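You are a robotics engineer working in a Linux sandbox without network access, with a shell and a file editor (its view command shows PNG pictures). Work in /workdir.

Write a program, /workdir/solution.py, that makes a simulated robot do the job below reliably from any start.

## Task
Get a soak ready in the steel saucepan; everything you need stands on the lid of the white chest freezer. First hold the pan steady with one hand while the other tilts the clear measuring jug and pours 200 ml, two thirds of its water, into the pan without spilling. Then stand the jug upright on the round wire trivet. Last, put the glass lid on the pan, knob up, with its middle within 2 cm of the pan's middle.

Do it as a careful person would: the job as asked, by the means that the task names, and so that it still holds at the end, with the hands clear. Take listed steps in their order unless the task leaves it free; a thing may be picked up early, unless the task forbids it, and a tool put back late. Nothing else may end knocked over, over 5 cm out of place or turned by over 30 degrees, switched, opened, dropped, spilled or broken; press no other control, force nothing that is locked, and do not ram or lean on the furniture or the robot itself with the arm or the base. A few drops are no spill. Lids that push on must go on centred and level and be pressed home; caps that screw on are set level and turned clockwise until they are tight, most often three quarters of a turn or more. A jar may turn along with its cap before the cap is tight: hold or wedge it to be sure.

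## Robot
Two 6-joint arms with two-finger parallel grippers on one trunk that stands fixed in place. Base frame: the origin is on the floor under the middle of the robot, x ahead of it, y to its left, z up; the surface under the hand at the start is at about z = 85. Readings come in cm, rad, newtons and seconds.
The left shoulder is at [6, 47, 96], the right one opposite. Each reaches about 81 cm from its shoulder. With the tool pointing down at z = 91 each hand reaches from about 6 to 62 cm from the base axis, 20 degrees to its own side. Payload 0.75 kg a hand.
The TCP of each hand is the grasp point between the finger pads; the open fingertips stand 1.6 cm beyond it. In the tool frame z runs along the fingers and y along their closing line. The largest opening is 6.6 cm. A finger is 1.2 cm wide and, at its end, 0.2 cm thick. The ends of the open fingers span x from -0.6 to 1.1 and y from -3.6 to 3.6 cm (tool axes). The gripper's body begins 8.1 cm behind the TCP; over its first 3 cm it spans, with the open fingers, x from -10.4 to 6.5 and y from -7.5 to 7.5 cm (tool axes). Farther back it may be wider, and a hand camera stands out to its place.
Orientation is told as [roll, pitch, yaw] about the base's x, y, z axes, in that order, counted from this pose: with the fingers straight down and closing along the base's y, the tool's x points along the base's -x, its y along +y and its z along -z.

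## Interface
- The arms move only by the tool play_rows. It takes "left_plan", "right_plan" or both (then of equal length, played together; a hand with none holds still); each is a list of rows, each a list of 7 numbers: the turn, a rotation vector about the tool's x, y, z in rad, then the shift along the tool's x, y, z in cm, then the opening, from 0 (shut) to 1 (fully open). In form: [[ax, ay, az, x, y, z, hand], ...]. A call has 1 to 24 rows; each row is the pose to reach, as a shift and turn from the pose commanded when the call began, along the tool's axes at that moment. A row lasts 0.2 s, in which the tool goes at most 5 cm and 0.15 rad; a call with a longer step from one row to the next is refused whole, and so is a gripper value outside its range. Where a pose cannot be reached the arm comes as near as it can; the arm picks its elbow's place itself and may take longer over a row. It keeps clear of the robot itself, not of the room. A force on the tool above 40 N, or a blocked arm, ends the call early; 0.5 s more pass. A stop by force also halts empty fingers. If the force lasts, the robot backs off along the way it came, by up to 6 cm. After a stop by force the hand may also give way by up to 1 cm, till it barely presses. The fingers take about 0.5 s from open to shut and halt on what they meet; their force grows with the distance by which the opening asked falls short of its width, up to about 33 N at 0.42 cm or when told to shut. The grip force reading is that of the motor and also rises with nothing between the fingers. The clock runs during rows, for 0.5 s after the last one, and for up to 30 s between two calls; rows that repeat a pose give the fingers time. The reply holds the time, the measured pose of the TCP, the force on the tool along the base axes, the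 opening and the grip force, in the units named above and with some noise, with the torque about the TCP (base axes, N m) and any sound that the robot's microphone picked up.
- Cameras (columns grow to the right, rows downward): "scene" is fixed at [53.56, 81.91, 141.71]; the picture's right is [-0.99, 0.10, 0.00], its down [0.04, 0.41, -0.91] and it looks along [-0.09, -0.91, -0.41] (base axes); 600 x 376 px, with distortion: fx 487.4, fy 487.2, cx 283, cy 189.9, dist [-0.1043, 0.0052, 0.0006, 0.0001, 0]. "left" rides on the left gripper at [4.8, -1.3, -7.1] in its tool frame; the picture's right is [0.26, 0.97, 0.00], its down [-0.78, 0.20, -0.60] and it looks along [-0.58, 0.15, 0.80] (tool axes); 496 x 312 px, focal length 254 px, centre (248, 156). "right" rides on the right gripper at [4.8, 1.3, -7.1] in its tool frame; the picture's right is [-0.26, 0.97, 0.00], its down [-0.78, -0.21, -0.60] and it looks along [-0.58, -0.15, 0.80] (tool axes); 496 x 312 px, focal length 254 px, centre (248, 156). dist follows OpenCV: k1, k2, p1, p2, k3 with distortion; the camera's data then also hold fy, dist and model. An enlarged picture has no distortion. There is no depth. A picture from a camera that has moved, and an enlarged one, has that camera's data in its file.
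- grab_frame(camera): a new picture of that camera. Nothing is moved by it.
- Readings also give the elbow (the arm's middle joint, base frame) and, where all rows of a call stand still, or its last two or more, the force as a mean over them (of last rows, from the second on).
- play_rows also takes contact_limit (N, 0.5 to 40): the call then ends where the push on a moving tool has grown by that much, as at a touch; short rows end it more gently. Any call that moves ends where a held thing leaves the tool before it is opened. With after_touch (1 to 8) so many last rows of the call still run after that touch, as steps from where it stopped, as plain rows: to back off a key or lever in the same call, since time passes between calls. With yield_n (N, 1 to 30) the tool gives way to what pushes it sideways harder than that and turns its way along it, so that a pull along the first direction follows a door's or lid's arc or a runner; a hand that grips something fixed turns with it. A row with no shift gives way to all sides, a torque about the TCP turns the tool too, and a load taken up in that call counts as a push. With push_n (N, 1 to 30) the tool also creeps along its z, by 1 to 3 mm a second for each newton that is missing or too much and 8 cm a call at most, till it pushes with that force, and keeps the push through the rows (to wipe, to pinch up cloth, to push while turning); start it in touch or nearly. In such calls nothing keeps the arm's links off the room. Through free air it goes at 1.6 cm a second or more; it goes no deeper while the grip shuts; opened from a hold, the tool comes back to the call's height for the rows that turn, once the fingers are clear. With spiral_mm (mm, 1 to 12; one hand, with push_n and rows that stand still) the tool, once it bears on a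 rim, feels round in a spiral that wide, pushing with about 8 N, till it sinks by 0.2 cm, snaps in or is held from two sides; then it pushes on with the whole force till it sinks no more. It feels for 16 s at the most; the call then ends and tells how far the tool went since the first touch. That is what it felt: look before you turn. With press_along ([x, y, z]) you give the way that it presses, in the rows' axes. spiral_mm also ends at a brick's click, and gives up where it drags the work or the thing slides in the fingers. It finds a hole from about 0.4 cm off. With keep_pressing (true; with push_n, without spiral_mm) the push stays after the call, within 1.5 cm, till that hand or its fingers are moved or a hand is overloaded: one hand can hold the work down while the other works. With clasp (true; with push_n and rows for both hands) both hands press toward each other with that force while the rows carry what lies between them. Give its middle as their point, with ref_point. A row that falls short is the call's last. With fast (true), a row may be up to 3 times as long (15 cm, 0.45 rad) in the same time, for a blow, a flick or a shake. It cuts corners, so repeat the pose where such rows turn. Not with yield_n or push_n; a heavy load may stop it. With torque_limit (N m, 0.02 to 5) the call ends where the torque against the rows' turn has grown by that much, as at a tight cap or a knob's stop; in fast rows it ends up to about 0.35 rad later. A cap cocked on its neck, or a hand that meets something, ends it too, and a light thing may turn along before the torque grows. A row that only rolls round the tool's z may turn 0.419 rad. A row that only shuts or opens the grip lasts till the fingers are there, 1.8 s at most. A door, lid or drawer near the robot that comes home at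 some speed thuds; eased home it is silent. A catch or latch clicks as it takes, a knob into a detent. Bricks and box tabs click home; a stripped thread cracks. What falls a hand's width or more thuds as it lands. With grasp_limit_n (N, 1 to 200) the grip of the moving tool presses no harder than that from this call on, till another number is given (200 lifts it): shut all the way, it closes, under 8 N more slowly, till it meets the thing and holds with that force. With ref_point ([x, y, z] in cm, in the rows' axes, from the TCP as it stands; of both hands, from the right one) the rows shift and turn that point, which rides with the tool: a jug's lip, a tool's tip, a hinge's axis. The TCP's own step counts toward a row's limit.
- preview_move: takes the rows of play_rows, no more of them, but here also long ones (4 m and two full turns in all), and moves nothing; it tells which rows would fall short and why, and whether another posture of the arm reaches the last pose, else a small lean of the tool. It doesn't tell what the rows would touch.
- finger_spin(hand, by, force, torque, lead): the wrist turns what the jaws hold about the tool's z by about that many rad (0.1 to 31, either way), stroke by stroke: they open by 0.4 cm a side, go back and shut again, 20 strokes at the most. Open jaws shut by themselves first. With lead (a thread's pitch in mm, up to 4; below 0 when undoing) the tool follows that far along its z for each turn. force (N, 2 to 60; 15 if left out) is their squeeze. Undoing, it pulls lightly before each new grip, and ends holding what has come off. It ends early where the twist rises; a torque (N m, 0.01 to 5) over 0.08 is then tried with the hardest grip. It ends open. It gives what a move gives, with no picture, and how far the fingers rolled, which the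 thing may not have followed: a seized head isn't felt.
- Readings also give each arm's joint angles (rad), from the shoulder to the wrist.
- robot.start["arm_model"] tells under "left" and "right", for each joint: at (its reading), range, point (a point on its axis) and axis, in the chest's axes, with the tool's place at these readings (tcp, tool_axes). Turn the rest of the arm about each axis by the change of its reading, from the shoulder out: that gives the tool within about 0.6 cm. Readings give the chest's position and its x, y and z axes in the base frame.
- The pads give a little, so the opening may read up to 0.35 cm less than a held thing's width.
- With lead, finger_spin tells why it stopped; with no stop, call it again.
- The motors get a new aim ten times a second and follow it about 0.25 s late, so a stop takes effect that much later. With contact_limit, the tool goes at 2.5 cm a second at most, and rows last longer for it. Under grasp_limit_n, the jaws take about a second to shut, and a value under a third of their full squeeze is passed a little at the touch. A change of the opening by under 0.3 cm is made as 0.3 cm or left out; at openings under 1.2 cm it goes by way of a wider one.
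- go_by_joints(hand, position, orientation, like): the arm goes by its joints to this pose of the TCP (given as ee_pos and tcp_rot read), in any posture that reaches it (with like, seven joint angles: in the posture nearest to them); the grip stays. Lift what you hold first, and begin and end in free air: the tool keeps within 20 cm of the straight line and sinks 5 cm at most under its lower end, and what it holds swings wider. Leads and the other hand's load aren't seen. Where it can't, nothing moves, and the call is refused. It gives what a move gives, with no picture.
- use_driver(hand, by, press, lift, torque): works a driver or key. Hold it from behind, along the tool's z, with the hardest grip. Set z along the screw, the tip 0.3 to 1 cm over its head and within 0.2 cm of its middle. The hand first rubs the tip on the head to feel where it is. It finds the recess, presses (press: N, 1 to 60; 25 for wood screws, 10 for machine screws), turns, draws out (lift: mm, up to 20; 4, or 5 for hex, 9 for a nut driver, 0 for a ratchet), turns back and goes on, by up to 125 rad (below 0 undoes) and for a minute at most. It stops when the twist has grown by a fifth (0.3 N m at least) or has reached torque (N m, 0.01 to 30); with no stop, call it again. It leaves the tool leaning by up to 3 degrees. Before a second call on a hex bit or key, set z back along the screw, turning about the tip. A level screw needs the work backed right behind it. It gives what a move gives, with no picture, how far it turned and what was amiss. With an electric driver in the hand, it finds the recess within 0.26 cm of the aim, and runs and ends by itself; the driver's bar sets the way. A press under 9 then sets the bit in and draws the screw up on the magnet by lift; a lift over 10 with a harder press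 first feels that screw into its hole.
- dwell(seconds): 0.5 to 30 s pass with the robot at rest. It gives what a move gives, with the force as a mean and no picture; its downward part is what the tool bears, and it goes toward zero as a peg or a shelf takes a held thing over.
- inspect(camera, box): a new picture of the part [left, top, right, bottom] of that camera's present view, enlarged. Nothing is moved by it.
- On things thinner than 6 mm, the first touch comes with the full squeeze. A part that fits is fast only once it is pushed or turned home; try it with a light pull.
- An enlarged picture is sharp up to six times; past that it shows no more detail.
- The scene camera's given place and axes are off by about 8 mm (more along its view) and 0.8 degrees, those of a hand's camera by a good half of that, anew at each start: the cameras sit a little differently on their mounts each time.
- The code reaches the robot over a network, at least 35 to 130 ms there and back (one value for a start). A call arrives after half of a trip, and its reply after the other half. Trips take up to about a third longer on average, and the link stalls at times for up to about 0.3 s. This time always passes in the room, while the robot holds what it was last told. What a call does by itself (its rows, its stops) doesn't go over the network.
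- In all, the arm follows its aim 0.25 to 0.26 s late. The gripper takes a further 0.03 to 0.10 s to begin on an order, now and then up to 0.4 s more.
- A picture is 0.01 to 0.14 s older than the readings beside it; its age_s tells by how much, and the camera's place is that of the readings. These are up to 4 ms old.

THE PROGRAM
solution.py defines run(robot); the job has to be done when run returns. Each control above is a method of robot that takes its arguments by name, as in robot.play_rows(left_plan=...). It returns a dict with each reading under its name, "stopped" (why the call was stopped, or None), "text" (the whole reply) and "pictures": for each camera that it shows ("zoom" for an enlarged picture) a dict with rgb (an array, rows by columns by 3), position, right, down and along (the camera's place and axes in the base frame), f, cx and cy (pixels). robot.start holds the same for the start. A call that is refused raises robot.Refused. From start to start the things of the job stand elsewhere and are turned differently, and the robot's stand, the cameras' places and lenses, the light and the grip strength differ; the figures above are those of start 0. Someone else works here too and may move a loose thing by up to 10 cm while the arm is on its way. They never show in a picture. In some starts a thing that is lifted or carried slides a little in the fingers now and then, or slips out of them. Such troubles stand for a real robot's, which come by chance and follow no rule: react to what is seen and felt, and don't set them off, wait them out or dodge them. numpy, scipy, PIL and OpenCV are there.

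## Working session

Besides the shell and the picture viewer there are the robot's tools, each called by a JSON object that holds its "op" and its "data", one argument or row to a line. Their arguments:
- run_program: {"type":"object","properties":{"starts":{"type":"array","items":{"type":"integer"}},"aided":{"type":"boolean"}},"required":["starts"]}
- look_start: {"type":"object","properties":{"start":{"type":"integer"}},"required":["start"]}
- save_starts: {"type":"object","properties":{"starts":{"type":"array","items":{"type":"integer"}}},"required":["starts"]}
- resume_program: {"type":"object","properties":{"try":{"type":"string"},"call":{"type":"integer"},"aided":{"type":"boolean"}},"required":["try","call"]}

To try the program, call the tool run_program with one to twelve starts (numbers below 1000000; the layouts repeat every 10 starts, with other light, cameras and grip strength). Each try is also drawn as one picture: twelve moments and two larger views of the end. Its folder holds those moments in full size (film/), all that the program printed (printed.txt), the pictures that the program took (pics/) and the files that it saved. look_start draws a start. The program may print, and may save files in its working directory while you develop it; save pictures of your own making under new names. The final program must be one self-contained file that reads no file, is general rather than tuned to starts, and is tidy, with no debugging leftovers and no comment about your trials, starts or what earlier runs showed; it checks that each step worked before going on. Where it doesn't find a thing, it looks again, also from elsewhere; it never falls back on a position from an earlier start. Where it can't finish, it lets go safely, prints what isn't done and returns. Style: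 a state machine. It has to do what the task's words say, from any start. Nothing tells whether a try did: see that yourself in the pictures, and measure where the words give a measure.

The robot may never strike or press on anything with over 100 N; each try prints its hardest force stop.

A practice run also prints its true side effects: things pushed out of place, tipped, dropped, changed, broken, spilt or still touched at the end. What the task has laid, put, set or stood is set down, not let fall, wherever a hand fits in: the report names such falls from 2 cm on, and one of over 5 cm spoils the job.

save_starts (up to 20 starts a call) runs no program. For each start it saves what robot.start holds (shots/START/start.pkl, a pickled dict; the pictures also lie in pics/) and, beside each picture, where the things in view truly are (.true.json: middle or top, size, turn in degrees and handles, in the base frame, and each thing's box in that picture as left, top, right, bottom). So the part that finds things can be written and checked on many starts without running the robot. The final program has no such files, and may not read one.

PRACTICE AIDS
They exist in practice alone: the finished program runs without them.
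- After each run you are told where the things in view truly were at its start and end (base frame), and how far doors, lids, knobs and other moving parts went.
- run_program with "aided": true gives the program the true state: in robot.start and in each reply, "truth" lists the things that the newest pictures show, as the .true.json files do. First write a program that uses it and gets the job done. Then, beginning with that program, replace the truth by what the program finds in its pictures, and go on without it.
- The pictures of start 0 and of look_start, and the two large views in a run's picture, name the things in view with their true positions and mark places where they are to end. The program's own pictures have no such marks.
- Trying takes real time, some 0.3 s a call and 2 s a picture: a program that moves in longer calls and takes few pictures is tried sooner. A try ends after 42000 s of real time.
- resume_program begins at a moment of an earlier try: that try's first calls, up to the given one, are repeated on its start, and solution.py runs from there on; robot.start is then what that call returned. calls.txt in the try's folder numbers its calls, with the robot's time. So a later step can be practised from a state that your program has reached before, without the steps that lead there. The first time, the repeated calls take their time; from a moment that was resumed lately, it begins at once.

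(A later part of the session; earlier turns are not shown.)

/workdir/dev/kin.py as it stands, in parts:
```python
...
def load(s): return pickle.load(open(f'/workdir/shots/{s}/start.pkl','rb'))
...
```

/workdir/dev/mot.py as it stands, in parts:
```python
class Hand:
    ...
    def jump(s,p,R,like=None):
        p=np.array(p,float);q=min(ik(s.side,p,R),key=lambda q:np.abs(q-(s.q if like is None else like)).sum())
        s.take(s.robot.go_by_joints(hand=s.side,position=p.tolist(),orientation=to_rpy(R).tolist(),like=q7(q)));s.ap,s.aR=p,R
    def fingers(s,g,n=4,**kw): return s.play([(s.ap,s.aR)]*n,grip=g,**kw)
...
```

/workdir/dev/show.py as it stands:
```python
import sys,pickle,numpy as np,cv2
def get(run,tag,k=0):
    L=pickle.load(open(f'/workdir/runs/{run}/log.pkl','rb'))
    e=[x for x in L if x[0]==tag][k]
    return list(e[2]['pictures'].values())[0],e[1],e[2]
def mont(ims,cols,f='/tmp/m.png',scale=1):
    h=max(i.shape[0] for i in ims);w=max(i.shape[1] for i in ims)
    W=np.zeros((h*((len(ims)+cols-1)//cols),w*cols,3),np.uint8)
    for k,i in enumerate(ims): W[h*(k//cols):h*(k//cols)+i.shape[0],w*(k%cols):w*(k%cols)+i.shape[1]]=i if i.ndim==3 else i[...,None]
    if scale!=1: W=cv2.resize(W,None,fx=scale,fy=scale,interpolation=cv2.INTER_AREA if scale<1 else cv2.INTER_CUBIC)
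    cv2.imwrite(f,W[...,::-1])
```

View /tmp/m.png

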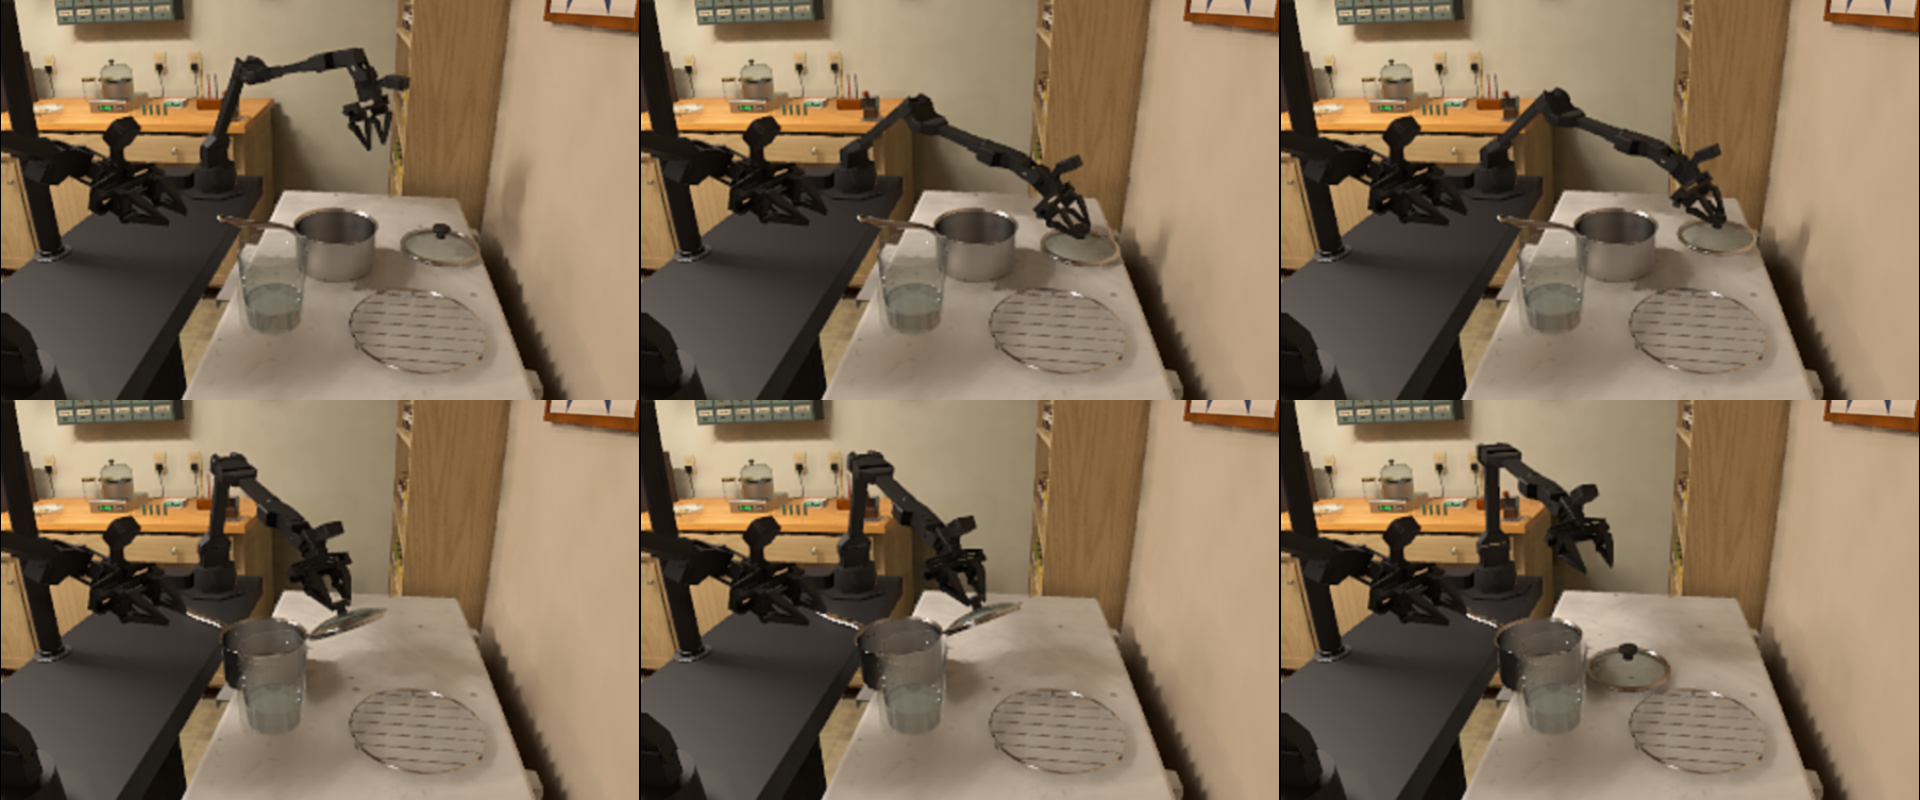

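```bash
cd /workdir; mkdir -p src; cat > src/10_head.py <<'E'
import math
from collections import namedtuple

import cv2
import numpy as np
from scipy.spatial.transform import Rotation

DEG = math.pi / 180
UP = np.array([0.0, 0.0, 1.0])
TABLE = 85.0


# ---------------------------------------------------------------- geometry

Pose = namedtuple("Pose", "p R")


def turn(vector):
    return Rotation.from_rotvec(vector).as_matrix()


def turn_of(R):
    return Rotation.from_matrix(R).as_rotvec()


def rot_y(angle):
    return turn([0, angle, 0])


def rot_z(angle):
    return turn([0, 0, angle])


def toward(heading):
    return np.array([math.cos(heading), math.sin(heading), 0.0])


def heading_of(vector):
    return math.atan2(vector[1], vector[0])


def wrap(angle):
    return (angle + math.pi) % (2 * math.pi) - math.pi


def unit(v):
    return v / (np.linalg.norm(v, axis=-1, keepdims=True) + 1e-12)


def apart(a, b):
    """Horizontal distance."""
    return math.hypot(a[0] - b[0], a[1] - b[1])


def compose(a, b):
    return Pose(a.p + a.R @ b.p, a.R @ b.R)


def relative(a, b):
    """Pose b in the frame of pose a."""
    return Pose(a.R.T @ (b.p - a.p), a.R.T @ b.R)


def shifted(pose, by):
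    return Pose(pose.p + by, pose.R)


def standing(place, heading=0.0, z=TABLE):
    return Pose(np.array([place[0], place[1], z]), rot_z(heading))


def levelling(R):
    """The smallest turn that sets the z axis of R upright."""
    axis = np.cross(R[:, 2], UP)
    return turn(unit(axis) * math.atan2(np.linalg.norm(axis), R[2, 2]))


def tilt_of(R):
    return math.acos(np.clip(R[2, 2], -1, 1))


E
cat > src/20_shapes.py <<'E'
# ---------------------------------------------------------------- the things' outlines
# Each thing has its origin under the middle of its round body. The jug's x axis runs to
# its spout and the pan's to its handle. An outline is a list of strokes as seen from `eye`.

EDGE, DARK, WATER, PRINT = range(4)     # any edge; dark inside; water inside; printed line
Stroke = namedtuple("Stroke", "points kind weight")

JUG_HEIGHT, JUG_FOOT, JUG_TOP, JUG_RIM, JUG_SPOUT, SPOUT_HALF = 14.4, 4.85, 5.75, 5.8, 1.35, 0.6
JUG_WALL, JUG_FLOOR = 0.2, 0.3
BAR_X, BAR_TOP, BAR_END, BAR_BEND, BAR_WIDE, BAR_THICK, BAR_LEAN = 9.45, 13.2, 3.3, 1.9, 1.0, 0.48, 0.2
PAN_HEIGHT, PAN_RIM, PAN_MOUTH, PAN_MOUTH_Z, PAN_BODY, PAN_FOOT, PAN_FOOT_Z = 9.6, 8.9, 8.2, 9.3, 8.4, 8.2, 0.4
GRIP_X = np.array([10.0, 11.5, 13.5, 16.0, 19.0, 22.0, 24.5])
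GRIP_Z = np.array([7.6, 8.15, 8.45, 8.45, 8.45, 8.85, 9.4])
GRIP_WIDE = np.array([0.9, 0.95, 1.0, 1.05, 1.1, 1.15, 1.15])
GRIP_THICK = 0.6
LID_RIM, LID_RIM_Z, LID_GLASS, LID_GLASS_Z = 9.0, 0.8, 8.0, 1.3
KNOB, KNOB_Z, KNOB_HALF, STEM_FOOT, STEM_TOP = 2.0, 5.1, 0.68, 1.15, 0.9
TRIVET, TRIVET_Z = 11.4, 1.35


def circle(radius, z, angles):
    return np.stack([radius * np.cos(angles), radius * np.sin(angles), z + 0 * angles], -1)


def around(count):
    return np.linspace(0, 2 * math.pi, count + 1)


def near_side(eye, radius, count):
    """Angles of the part of an upright round wall that faces the eye."""
    half = math.acos(min(1.0, radius / max(math.hypot(eye[0], eye[1]), 1e-6)))
    return heading_of(eye) + np.linspace(-half, half, count + 1)


def flanks(eye, low, high, count, kind=EDGE, weight=1.0):
    """The two side lines of a cone between (radius, z) low and high."""
    slope = (high[0] - low[0]) / (high[1] - low[1])
    cosine = (low[0] + slope * (eye[2] - low[1])) / max(math.hypot(eye[0], eye[1]), 1e-6)
    if abs(cosine) > 0.95:
        return []
    radius, z = np.linspace(low, high, count + 1).T
    return [Stroke(circle(radius, z, heading_of(eye) + side * math.acos(cosine) + 0 * z)[::side], kind, weight)
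            for side in (1, -1)]


def bar_sides(eye, middle, wide, thick, weight=1.0):
    """The two side lines of a bar of oval section that lies in the plane y = 0."""
    along = unit(np.gradient(middle, axis=0))
    across, face = np.array([0.0, 1.0, 0.0]), np.cross(along, [0.0, 1.0, 0.0])
    out = unit(np.cross(along, middle - eye))
    a, b = wide * out[:, 1], thick * np.sum(out * face, -1)
    offset = ((wide * a)[:, None] * across + (thick * b)[:, None] * face) / np.hypot(a, b)[:, None]
    return [Stroke(middle + side * offset, EDGE, weight) for side in (1, -1)]


def jug_radius(z):
    return JUG_FOOT + (JUG_TOP - JUG_FOOT) * z / JUG_HEIGHT


def water_radius(level):
    return jug_radius(level) - JUG_WALL


def jug_body(eye):
    return (flanks(eye, (jug_radius(0.5), 0.5), (jug_radius(13.8), 13.8), 20)
            + [Stroke(circle(JUG_FOOT, 0.05, near_side(eye, JUG_FOOT, 20)), EDGE, 0.7)])


def jug_water(eye, level):
    if eye[2] < level + 2:
        return []
    surface = circle(water_radius(level), level, around(36))
    return [Stroke(surface, WATER, 1.0), Stroke(surface, EDGE, 0.5)]


def round_jug(eye, level):
    """What is the same from all sides of the standing jug."""
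    return jug_body(eye) + jug_water(eye, level) + [Stroke(circle(JUG_RIM, JUG_HEIGHT, around(40)), EDGE, 0.7)]


def jug_rim():
    angles = around(64) - math.pi
    bulge = np.clip(1 - np.abs(angles) / SPOUT_HALF, 0, 1)
    return circle(JUG_RIM + JUG_SPOUT * np.sin(bulge * math.pi / 2) ** 2, JUG_HEIGHT, angles)


def jug_handle(eye):
    arc = np.linspace(0, math.pi / 2, 6)
    x = np.r_[np.linspace(6.0, BAR_X - BAR_BEND, 4)[:-1], BAR_X - BAR_BEND * (1 - np.sin(arc)),
              np.linspace(BAR_X, BAR_X - BAR_LEAN, 13)[1:]]
    z = np.r_[[BAR_TOP] * 3, BAR_TOP - BAR_BEND * (1 - np.cos(arc)), np.linspace(BAR_TOP - BAR_BEND, BAR_END, 13)[1:]]
    return bar_sides(eye, np.stack([-x, 0 * x, z], -1), BAR_WIDE, BAR_THICK)


def jug_scale():
    return []


def jug(eye, level=None):
    strokes = jug_body(eye) + [Stroke(jug_rim(), EDGE, 1.0)] + jug_handle(eye) + jug_scale()
    return strokes + (jug_water(eye, level) if level else [])


def round_pan(eye):
    return ([Stroke(circle(PAN_RIM, PAN_HEIGHT, around(56)), EDGE, 1.0),
             Stroke(circle(PAN_MOUTH, PAN_MOUTH_Z, heading_of(eye) + np.linspace(1.7, 4.58, 22)), DARK, 0.7),
             Stroke(circle(PAN_FOOT, PAN_FOOT_Z, near_side(eye, PAN_FOOT, 20)), EDGE, 0.7)]
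            + flanks(eye, (PAN_BODY, 1.2), (PAN_BODY, 8.0), 8))


def pan(eye):
    x = np.linspace(GRIP_X[0], GRIP_X[-1], 21)
    middle = np.stack([x, 0 * x, np.interp(x, GRIP_X, GRIP_Z)], -1)
    return round_pan(eye) + bar_sides(eye, middle, np.interp(x, GRIP_X, GRIP_WIDE), GRIP_THICK)


def knob(eye):
    sight = unit(eye - [0, 0, KNOB_Z])
    side = unit(np.cross(UP, sight))
    angles = around(36)[:, None]
    squash = math.sqrt(max(abs(sight[2]), 0.05))
    out = unit(np.cos(angles) * squash * side + np.sin(angles) * np.cross(sight, side))
    cap = KNOB_Z * UP + (KNOB - KNOB_HALF) * unit(out * [1, 1, 0]) + KNOB_HALF * out
    stem = flanks(eye, (STEM_FOOT, 3.25), (STEM_TOP, 4.0), 3, DARK) if sight[2] < 0.5 else []
    return [Stroke(cap, DARK, 1.0)] + stem


def lid(eye):
    return knob(eye) + [Stroke(circle(LID_RIM, LID_RIM_Z, around(48)), EDGE, 1.0),
                        Stroke(circle(LID_GLASS, LID_GLASS_Z, around(40)), EDGE, 0.6)]


def trivet(eye):
    return [Stroke(circle(TRIVET, TRIVET_Z, around(80)), EDGE, 1.0)]


E
cat > src/30_vision.py <<'E'
# ---------------------------------------------------------------- fitting outlines to pictures

Fit = namedtuple("Fit", "p R score seen")


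class View:
    """A picture with its camera, and the edge fields that outlines are matched against."""

    def __init__(self, picture):
        self.rgb = np.asarray(picture["rgb"], np.float32)
        self.size = self.rgb.shape[1::-1]
        self.eye = np.array(picture["position"], float)
        self.axes = np.array([picture["right"], picture["down"], picture["along"]], float)
        self.focal = np.array([picture["f"], picture.get("fy") or picture["f"]], float)
        self.centre = np.array([picture["cx"], picture["cy"]], float) - 0.5
        self.dist = picture.get("dist")
        self.clear = np.zeros(self.rgb.shape[:2], np.float32)
        self.clear[2:-2, 2:-2] = 1
        self.fields = {}

    def project(self, points):
        local = (points - self.eye) @ self.axes.T
        depth = np.maximum(local[..., 2:], 0.5)
        flat = local[..., :2] / depth
        if self.dist is not None:
            r2 = np.minimum(np.sum(flat ** 2, -1, keepdims=True), 1.0)
            flat = flat * (1 + self.dist[0] * r2 + self.dist[1] * r2 ** 2)
        return flat * self.focal + self.centre

    def scale(self, point):
        """Pixels per cm at a point."""
        return self.focal[0] / max((point - self.eye) @ self.axes[2], 3.0)

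    def hide(self, points, margin):
        """Leave out the part of the picture that a convex body covers."""
        hull = cv2.convexHull(np.clip(self.project(points), -4000, 4000).astype(np.int32))
        cv2.fillConvexPoly(self.clear, hull, 0)
        cv2.polylines(self.clear, [hull], True, 0, 2 * margin + 1)
        self.fields = {}

    def field(self, kind, blur):
        """Edge direction and strength as a 2-vector; for EDGE and PRINT the angle is doubled."""
        if (kind, blur) not in self.fields:
            if blur:
                found = cv2.GaussianBlur(self.field(kind, 0), (0, 0), blur) * math.hypot(blur, 1.0)
            else:
                found = self._edges(kind) * self.clear[..., None]
            self.fields[kind, blur] = found
        return self.fields[kind, blur]

    def _edges(self, kind):
        light = np.log(self.rgb + 25)
        if kind == WATER:
            image = cv2.GaussianBlur(light[..., 0] - light[..., 1:].mean(-1), (0, 0), 1.5)
        else:
            image = cv2.GaussianBlur(light.mean(-1), (0, 0), 0.7)
        gx, gy = cv2.Scharr(image, -1, 1, 0) / 32, cv2.Scharr(image, -1, 0, 1) / 32
        power = gx ** 2 + gy ** 2
        floor = {WATER: 0.008, DARK: 0.06}.get(kind, 0.004) ** 2 + 3 * np.median(power)
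        norm = floor + cv2.GaussianBlur(power, (0, 0), 2.5)
        if kind in (WATER, DARK):
            return np.dstack([gx, gy]) * (np.sqrt(power) / norm)[..., None] * 0.3
        return np.dstack([gx ** 2 - gy ** 2, 2 * gx * gy]) / norm[..., None] * 0.3

    @staticmethod
    def pick(image, pixels):
        shape = pixels.shape[:-1]
        flat = pixels.reshape(-1, shape[-1], 2).astype(np.float32)
        parts = [cv2.remap(image, flat[i:i + 30000], None, cv2.INTER_LINEAR) for i in range(0, len(flat), 30000)]
        return np.concatenate(parts).reshape(shape + image.shape[2:])


class Outline:
    """Short pieces of a thing's strokes, matched against a view for many poses at once."""

    def __init__(self, view, strokes, every=1):
        strokes = sorted(strokes, key=lambda s: s.kind)
        self.view = view
        self.ends = np.concatenate([np.stack([s.points[:-1], s.points[1:]]) for s in strokes], 1)[:, ::every]
        self.kind = np.concatenate([[s.kind] * (len(s.points) - 1) for s in strokes])[::every]
        self.weight = np.concatenate([[s.weight] * (len(s.points) - 1) for s in strokes])[::every]
        self.points = np.concatenate([self._bowed(s.points) for s in strokes])[::every]

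    @staticmethod
    def _bowed(points):
        """The middles of a stroke's pieces, on the smooth curve through its points."""
        bend = np.zeros_like(points)
        bend[1:-1] = points[:-2] + points[2:] - 2 * points[1:-1]
        return (points[:-1] + points[1:]) / 2 - (bend[:-1] + bend[1:]) / 16

    def place(self, p, R):
        """World points, pixels and outward image normals."""
        world = self.points @ R.transpose(0, 2, 1) + p[:, None]
        pixels = self.view.project(world)
        ahead = self.view.project(world + (self.ends[1] - self.ends[0]) @ R.transpose(0, 2, 1) * 0.05)
        return world, pixels, unit(ahead - pixels)[..., ::-1] * [-1, 1]

    def response(self, pixels, normals, blur):
        found = np.empty(pixels.shape[:-1], np.float32)
        for kind in np.unique(self.kind):
            part = self.kind == kind
            x, y = normals[..., part, 0], normals[..., part, 1]
            if kind in (EDGE, PRINT):
                x, y = x * x - y * y, 2 * x * y
            value = self.view.pick(self.view.field(kind, blur), pixels[..., part, :])
            found[..., part] = value[..., 0] * x + value[..., 1] * y
        return found

    def scores(self, p, R, blur):
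        found = []
        for i in range(0, len(p), 2000):
            _, pixels, normals = self.place(p[i:i + 2000], R[i:i + 2000])
            found.append(np.minimum(self.response(pixels, normals, blur), 0.6) @ self.weight)
        return np.concatenate(found) / (0.6 * self.weight.sum())

    def seen(self, p, R):
        return self.view.pick(self.view.clear, self.place(p, R)[1]) @ self.weight / self.weight.sum()

    def refine(self, p, R, guess, spread, reaches):
        """Draw each pose onto the nearest edges, held loosely to its guess."""
        view, steps = self.view, np.linspace(-2, 2, 9)
        middle = self.points.mean(0)
        for reach in reaches:
            world, pixels, normals = self.place(p, R)
            offsets = steps * reach
            found = self.response(pixels[:, None] + offsets[:, None, None] * normals[:, None], normals[:, None],
                                  1.0 if reach < 3 else 2.0)
            pull = np.maximum(found, 0) ** 3 * np.exp(-steps ** 2 / 3)[:, None]
            total = pull.sum(1)
            miss = np.sum(pull * offsets[:, None], 1) / (total + 1e-9)
            trust = self.weight * total / (total + 0.05) / (6 * reach ** 2)
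            local = (world - view.eye) @ view.axes.T
            depth = np.maximum(local[..., 2:], 0.5)
            slope = np.concatenate([normals, -np.sum(normals * local[..., :2], -1, keepdims=True) / depth], -1)
            slope = slope @ view.axes * view.focal[0] / depth
            pivot = p + R @ middle
            rows = np.concatenate([slope, np.cross(world - pivot[:, None], slope)], -1)
            weighted = (rows * trust[..., None]).transpose(0, 2, 1)
            astray = np.concatenate([pivot - guess.p - guess.R @ middle, turn_of(R @ np.swapaxes(guess.R, -1, -2))], -1)
            step = np.linalg.solve(weighted @ rows + np.diag(spread ** -2.0),
                                   1.5 * weighted @ miss[..., None] - (astray / spread ** 2)[..., None])[..., 0]
            R = turn(step[:, 3:]) @ R
            p = pivot + step[:, :3] - R @ middle
        return p, R


def spread_of(flat, height, tilt, heading):
    return np.array([flat, flat, height, tilt * DEG, tilt * DEG, heading * DEG]) + 1e-4


def eye_of(view, pose):
    return pose.R.T @ (view.eye - pose.p)


def polish(view, shape, pose, guess, spread, reaches=(2, 1.5, 1.2, 1, 1, 1)):
    outline = Outline(view, shape(eye_of(view, pose)))
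    p, R = outline.refine(pose.p[None], pose.R[None], guess, spread, reaches)
    seen = float(outline.seen(p, R)[0])
    return Fit(p[0], R[0], float(outline.scores(p, R, 1.0)[0]) / max(seen, 0.25), seen)


def distinct(outline, p, R, scores, count, gap):
    """Indices of the best poses that differ in the picture by more than `gap` pixels."""
    order = np.argsort(-scores)[:40 * count]
    pixels = outline.place(p[order], R[order])[1][:, ::4]
    chosen, free = [], np.ones(len(order), bool)
    while free.any() and len(chosen) < count:
        best = int(np.argmax(free))
        chosen.append(order[best])
        free &= np.linalg.norm(pixels - pixels[best], axis=-1).mean(1) > gap
    return np.array(chosen)


def fit_near(view, shape, guess, spread, tries=9000):
    """The pose of a thing that lies within about twice `spread` of the guess."""
    strokes = shape(eye_of(view, guess))
    coarse, fine = Outline(view, strokes, 2), Outline(view, strokes)
    middle = fine.points.mean(0)
    offsets = np.random.default_rng(0).normal(size=(tries, 6)) * spread
    offsets[0] = 0
    R = turn(offsets[:, 3:]) @ guess.R
    p = guess.p + guess.R @ middle + offsets[:, :3] - R @ middle
    blur = 5.0 if view.scale(guess.p + guess.R @ middle) * spread[0] > 14 else 3.0
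    best = distinct(coarse, p, R, coarse.scores(p, R, blur), 40, blur)
    p, R = fine.refine(p[best], R[best], guess, spread, (blur, blur, blur, 3, 3, 2.5, 2, 2, 1.5, 1.5))
    astray = np.concatenate([p + R @ middle - guess.p - guess.R @ middle, turn_of(R @ guess.R.T)], -1) / spread
    best = np.argmax(fine.scores(p, R, 1.0) - 0.003 * np.sum(astray ** 2, -1))
    return polish(view, shape, Pose(p[best], R[best]), guess, spread)


def find_round(view, shape, low, high, heights, spread, count=12):
    """Fits of a round thing that stands anywhere between two corners, the best first."""
    middle = standing((np.asarray(low) + high) / 2)
    blur = 3.0
    step = max(0.35, 1.2 * blur / view.scale(middle.p))
    x, y, z = np.meshgrid(np.arange(low[0], high[0], step), np.arange(low[1], high[1], step), heights)
    p = np.stack([x.ravel(), y.ravel(), z.ravel()], -1)
    facing = np.arctan2(view.eye[1] - p[:, 1], view.eye[0] - p[:, 0]) - heading_of(view.eye - middle.p)
    R = turn(facing[:, None] * UP)
    coarse = Outline(view, shape(eye_of(view, middle)), 2)
    fits = []
    for i in distinct(coarse, p, R, coarse.scores(p, R, blur), count, 2 * blur):
        start = Pose(p[i], R[i])
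        guess = standing(p[i], facing[i], np.mean(heights))
        fits.append(polish(view, shape, start, guess, spread, (4, 4, 3, 3, 2, 2, 1.5, 1.2, 1, 1)))
    return sorted(fits, key=lambda fit: -fit.score * max(fit.seen, 0.25) ** 0.5)


def heading_scores(view, shape, pose, headings):
    """How well a thing's outline fits for each way it may be turned about its axis."""
    base = levelling(pose.R).T
    scores = []
    for heading in headings:
        turned = Pose(pose.p, base @ rot_z(heading))
        outline = Outline(view, shape(eye_of(view, turned)))
        scores.append(outline.scores(turned.p[None], turned.R[None], 2.0)[0])
    return np.array(scores)


E
cat > dev/vt.py <<'E'
import sys,glob,pickle,time,os
sys.path.insert(0,'/workdir/dev')
for f in sorted(glob.glob('/workdir/src/[1-4]*.py')): exec(compile(open(f).read(),f,'exec'))
from show import mont
np.set_printoptions(precision=2,suppress=True,linewidth=170)
def draw(view,shape,pose,s=1,im=None):
    if im is None:
        im=np.clip(view.rgb*1.15,0,255).astype(np.uint8);im[view.clear==0,2]=120
        im=cv2.resize(im,None,fx=s,fy=s,interpolation=cv2.INTER_CUBIC)
    o=Outline(view,shape(eye_of(view,pose)));_,px,n=o.place(pose.p[None],pose.R[None]);r=o.response(px,n,1.0)[0]
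    for u,v in zip(px[0],r):
        if abs(u).max()<3000: cv2.circle(im,tuple(np.round((u+.5)*s*8-4).astype(int)),8,(0,255,0) if v>.25 else (255,0,255),-1,cv2.LINE_AA,3)
    return im
def entries(tag,runs='007*'):
    for f in sorted(glob.glob(f'/workdir/runs/{runs}/log.pkl')):
        for e in pickle.load(open(f,'rb')):
            if e[0]==tag: yield f.split('/')[-2],list(e[2]['pictures'].values())[0],e[2],(e[3] if len(e)>3 else {o['name']:o for o in e[2]['truth']})
def truth(T,n):
    if n=='jug':
        o=T['measuring jug'];c=np.array(o['centre']);psi=(o['yaw']+180)*DEG;R=rot_z(psi)@rot_y(o['tilt']*DEG if o['tilt']>20 else 0)
        return Pose(c-R@[-1.35,0,7.25],R)
    if n=='pan': o=T['saucepan'];y=o['yaw']*DEG;return standing(np.array(o['centre'])-8.3*toward(y),y)
    if n=='lid': o=T['saucepan lid'];return standing(o['centre'],0,o['centre'][2]-2.9)
    o=T['wire trivet'];return standing(o.get('top',o.get('centre')))
def err(f,t): return np.r_[f.p-t.p,turn_of(f.R@t.R.T)/DEG]
E
python3 - <<'E'
exec(open('/workdir/dev/vt.py').read())
ims=[]
for tag,n,sh in(('zjug','jug',lambda e:jug(e,4.25)),('zpan','pan',pan),('zlid','lid',lid)):
    for k,(run,pic,r,T) in enumerate(entries(tag)):
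        v=View(pic);t=truth(T,n);t0=time.time();f=fit_near(v,sh,t,spread_of(1.2,1,1,3))
        print(tag,run,err(f,t),round(f.score,2),round(f.seen,2),round(time.time()-t0,2))
        if k in(1,5): ims.append(draw(v,sh,f,1.5))
mont(ims,2)
E
```

```text
zjug 007_start12 [ 0.42  2.5  -1.99  0.7  -0.11  0.28] 0.46 0.97 0.29
zjug 007_start16 [ 1.55 -2.27  0.43  0.5  -0.69 -0.29] 0.51 1.0 0.29
zjug 007_start17 [-0.19  1.28  0.68 -0.27  0.    1.15] 0.51 1.0 0.27
zjug 007_start18 [-1.46 -1.22  0.61 -0.14  0.18 -0.85] 0.58 1.0 0.29
zjug 007_start3 [ 0.51  1.92 -0.65  0.06 -0.7  -0.88] 0.51 1.0 0.28
zjug 007_start5 [ 0.14 -0.03  0.51 -0.27 -1.05 -0.02] 0.43 1.0 0.27
zjug 007_start8 [ 1.92  0.8  -0.36  0.18 -0.47  0.95] 0.5 1.0 0.3
zjug 007_start9 [-0.82  1.16  0.9   1.55 -0.22 -1.9 ] 0.48 1.0 0.3
zpan 007_start12 [ 0.52  1.51 -2.52  1.25 -0.11  0.5 ] 0.6 1.0 0.21
zpan 007_start16 [ 1.37 -1.28 -0.88 -0.81 -0.39 -1.19] 0.75 1.0 0.22
zpan 007_start17 [ 0.07 -0.31 -0.62  0.37  0.59  0.48] 0.69 1.0 0.23
zpan 007_start18 [-1.53 -0.15 -0.48 -0.41  0.62 -0.9 ] 0.69 1.0 0.21
zpan 007_start3 [ 0.32  0.81 -1.38  0.89 -0.42  1.31] 0.64 1.0 0.21
zpan 007_start5 [-0.28 -0.55  0.17 -0.49  0.25  0.2 ] 0.65 1.0 0.23
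zpan 007_start8 [ 1.49  0.4  -0.82  0.76 -0.08  1.42] 0.64 1.0 0.23
zpan 007_start9 [-0.74  0.81  0.69  0.33  0.46 -1.82] 0.71 1.0 0.22
zlid 007_start12 [ 0.48  1.37 -1.73 -0.25 -0.45  0.01] 0.58 0.85 0.18
zlid 007_start16 [ 1.28 -1.84  0.02  0.56 -0.75  0.  ] 0.7 1.0 0.17
zlid 007_start17 [-0.13  0.03 -0.18 -0.92 -0.55 -0.03] 0.66 0.97 0.17
zlid 007_start18 [-1.46  0.9  -0.56  1.09  0.17  0.03] 0.58 1.0 0.18
zlid 007_start3 [ 0.13  1.31 -0.33  0.12 -0.55 -0.01] 0.42 0.99 0.18
zlid 007_start5 [-0.65 -0.8   0.83  0.68 -0.31 -0.01] 0.72 1.0 0.18
zlid 007_start8 [0.73 1.79 0.51 1.33 0.43 0.04] 0.56 0.97 0.18
zlid 007_start9 [-0.84  0.22  1.41  1.7   0.44 -0.01] 0.65 1.0 0.18
```

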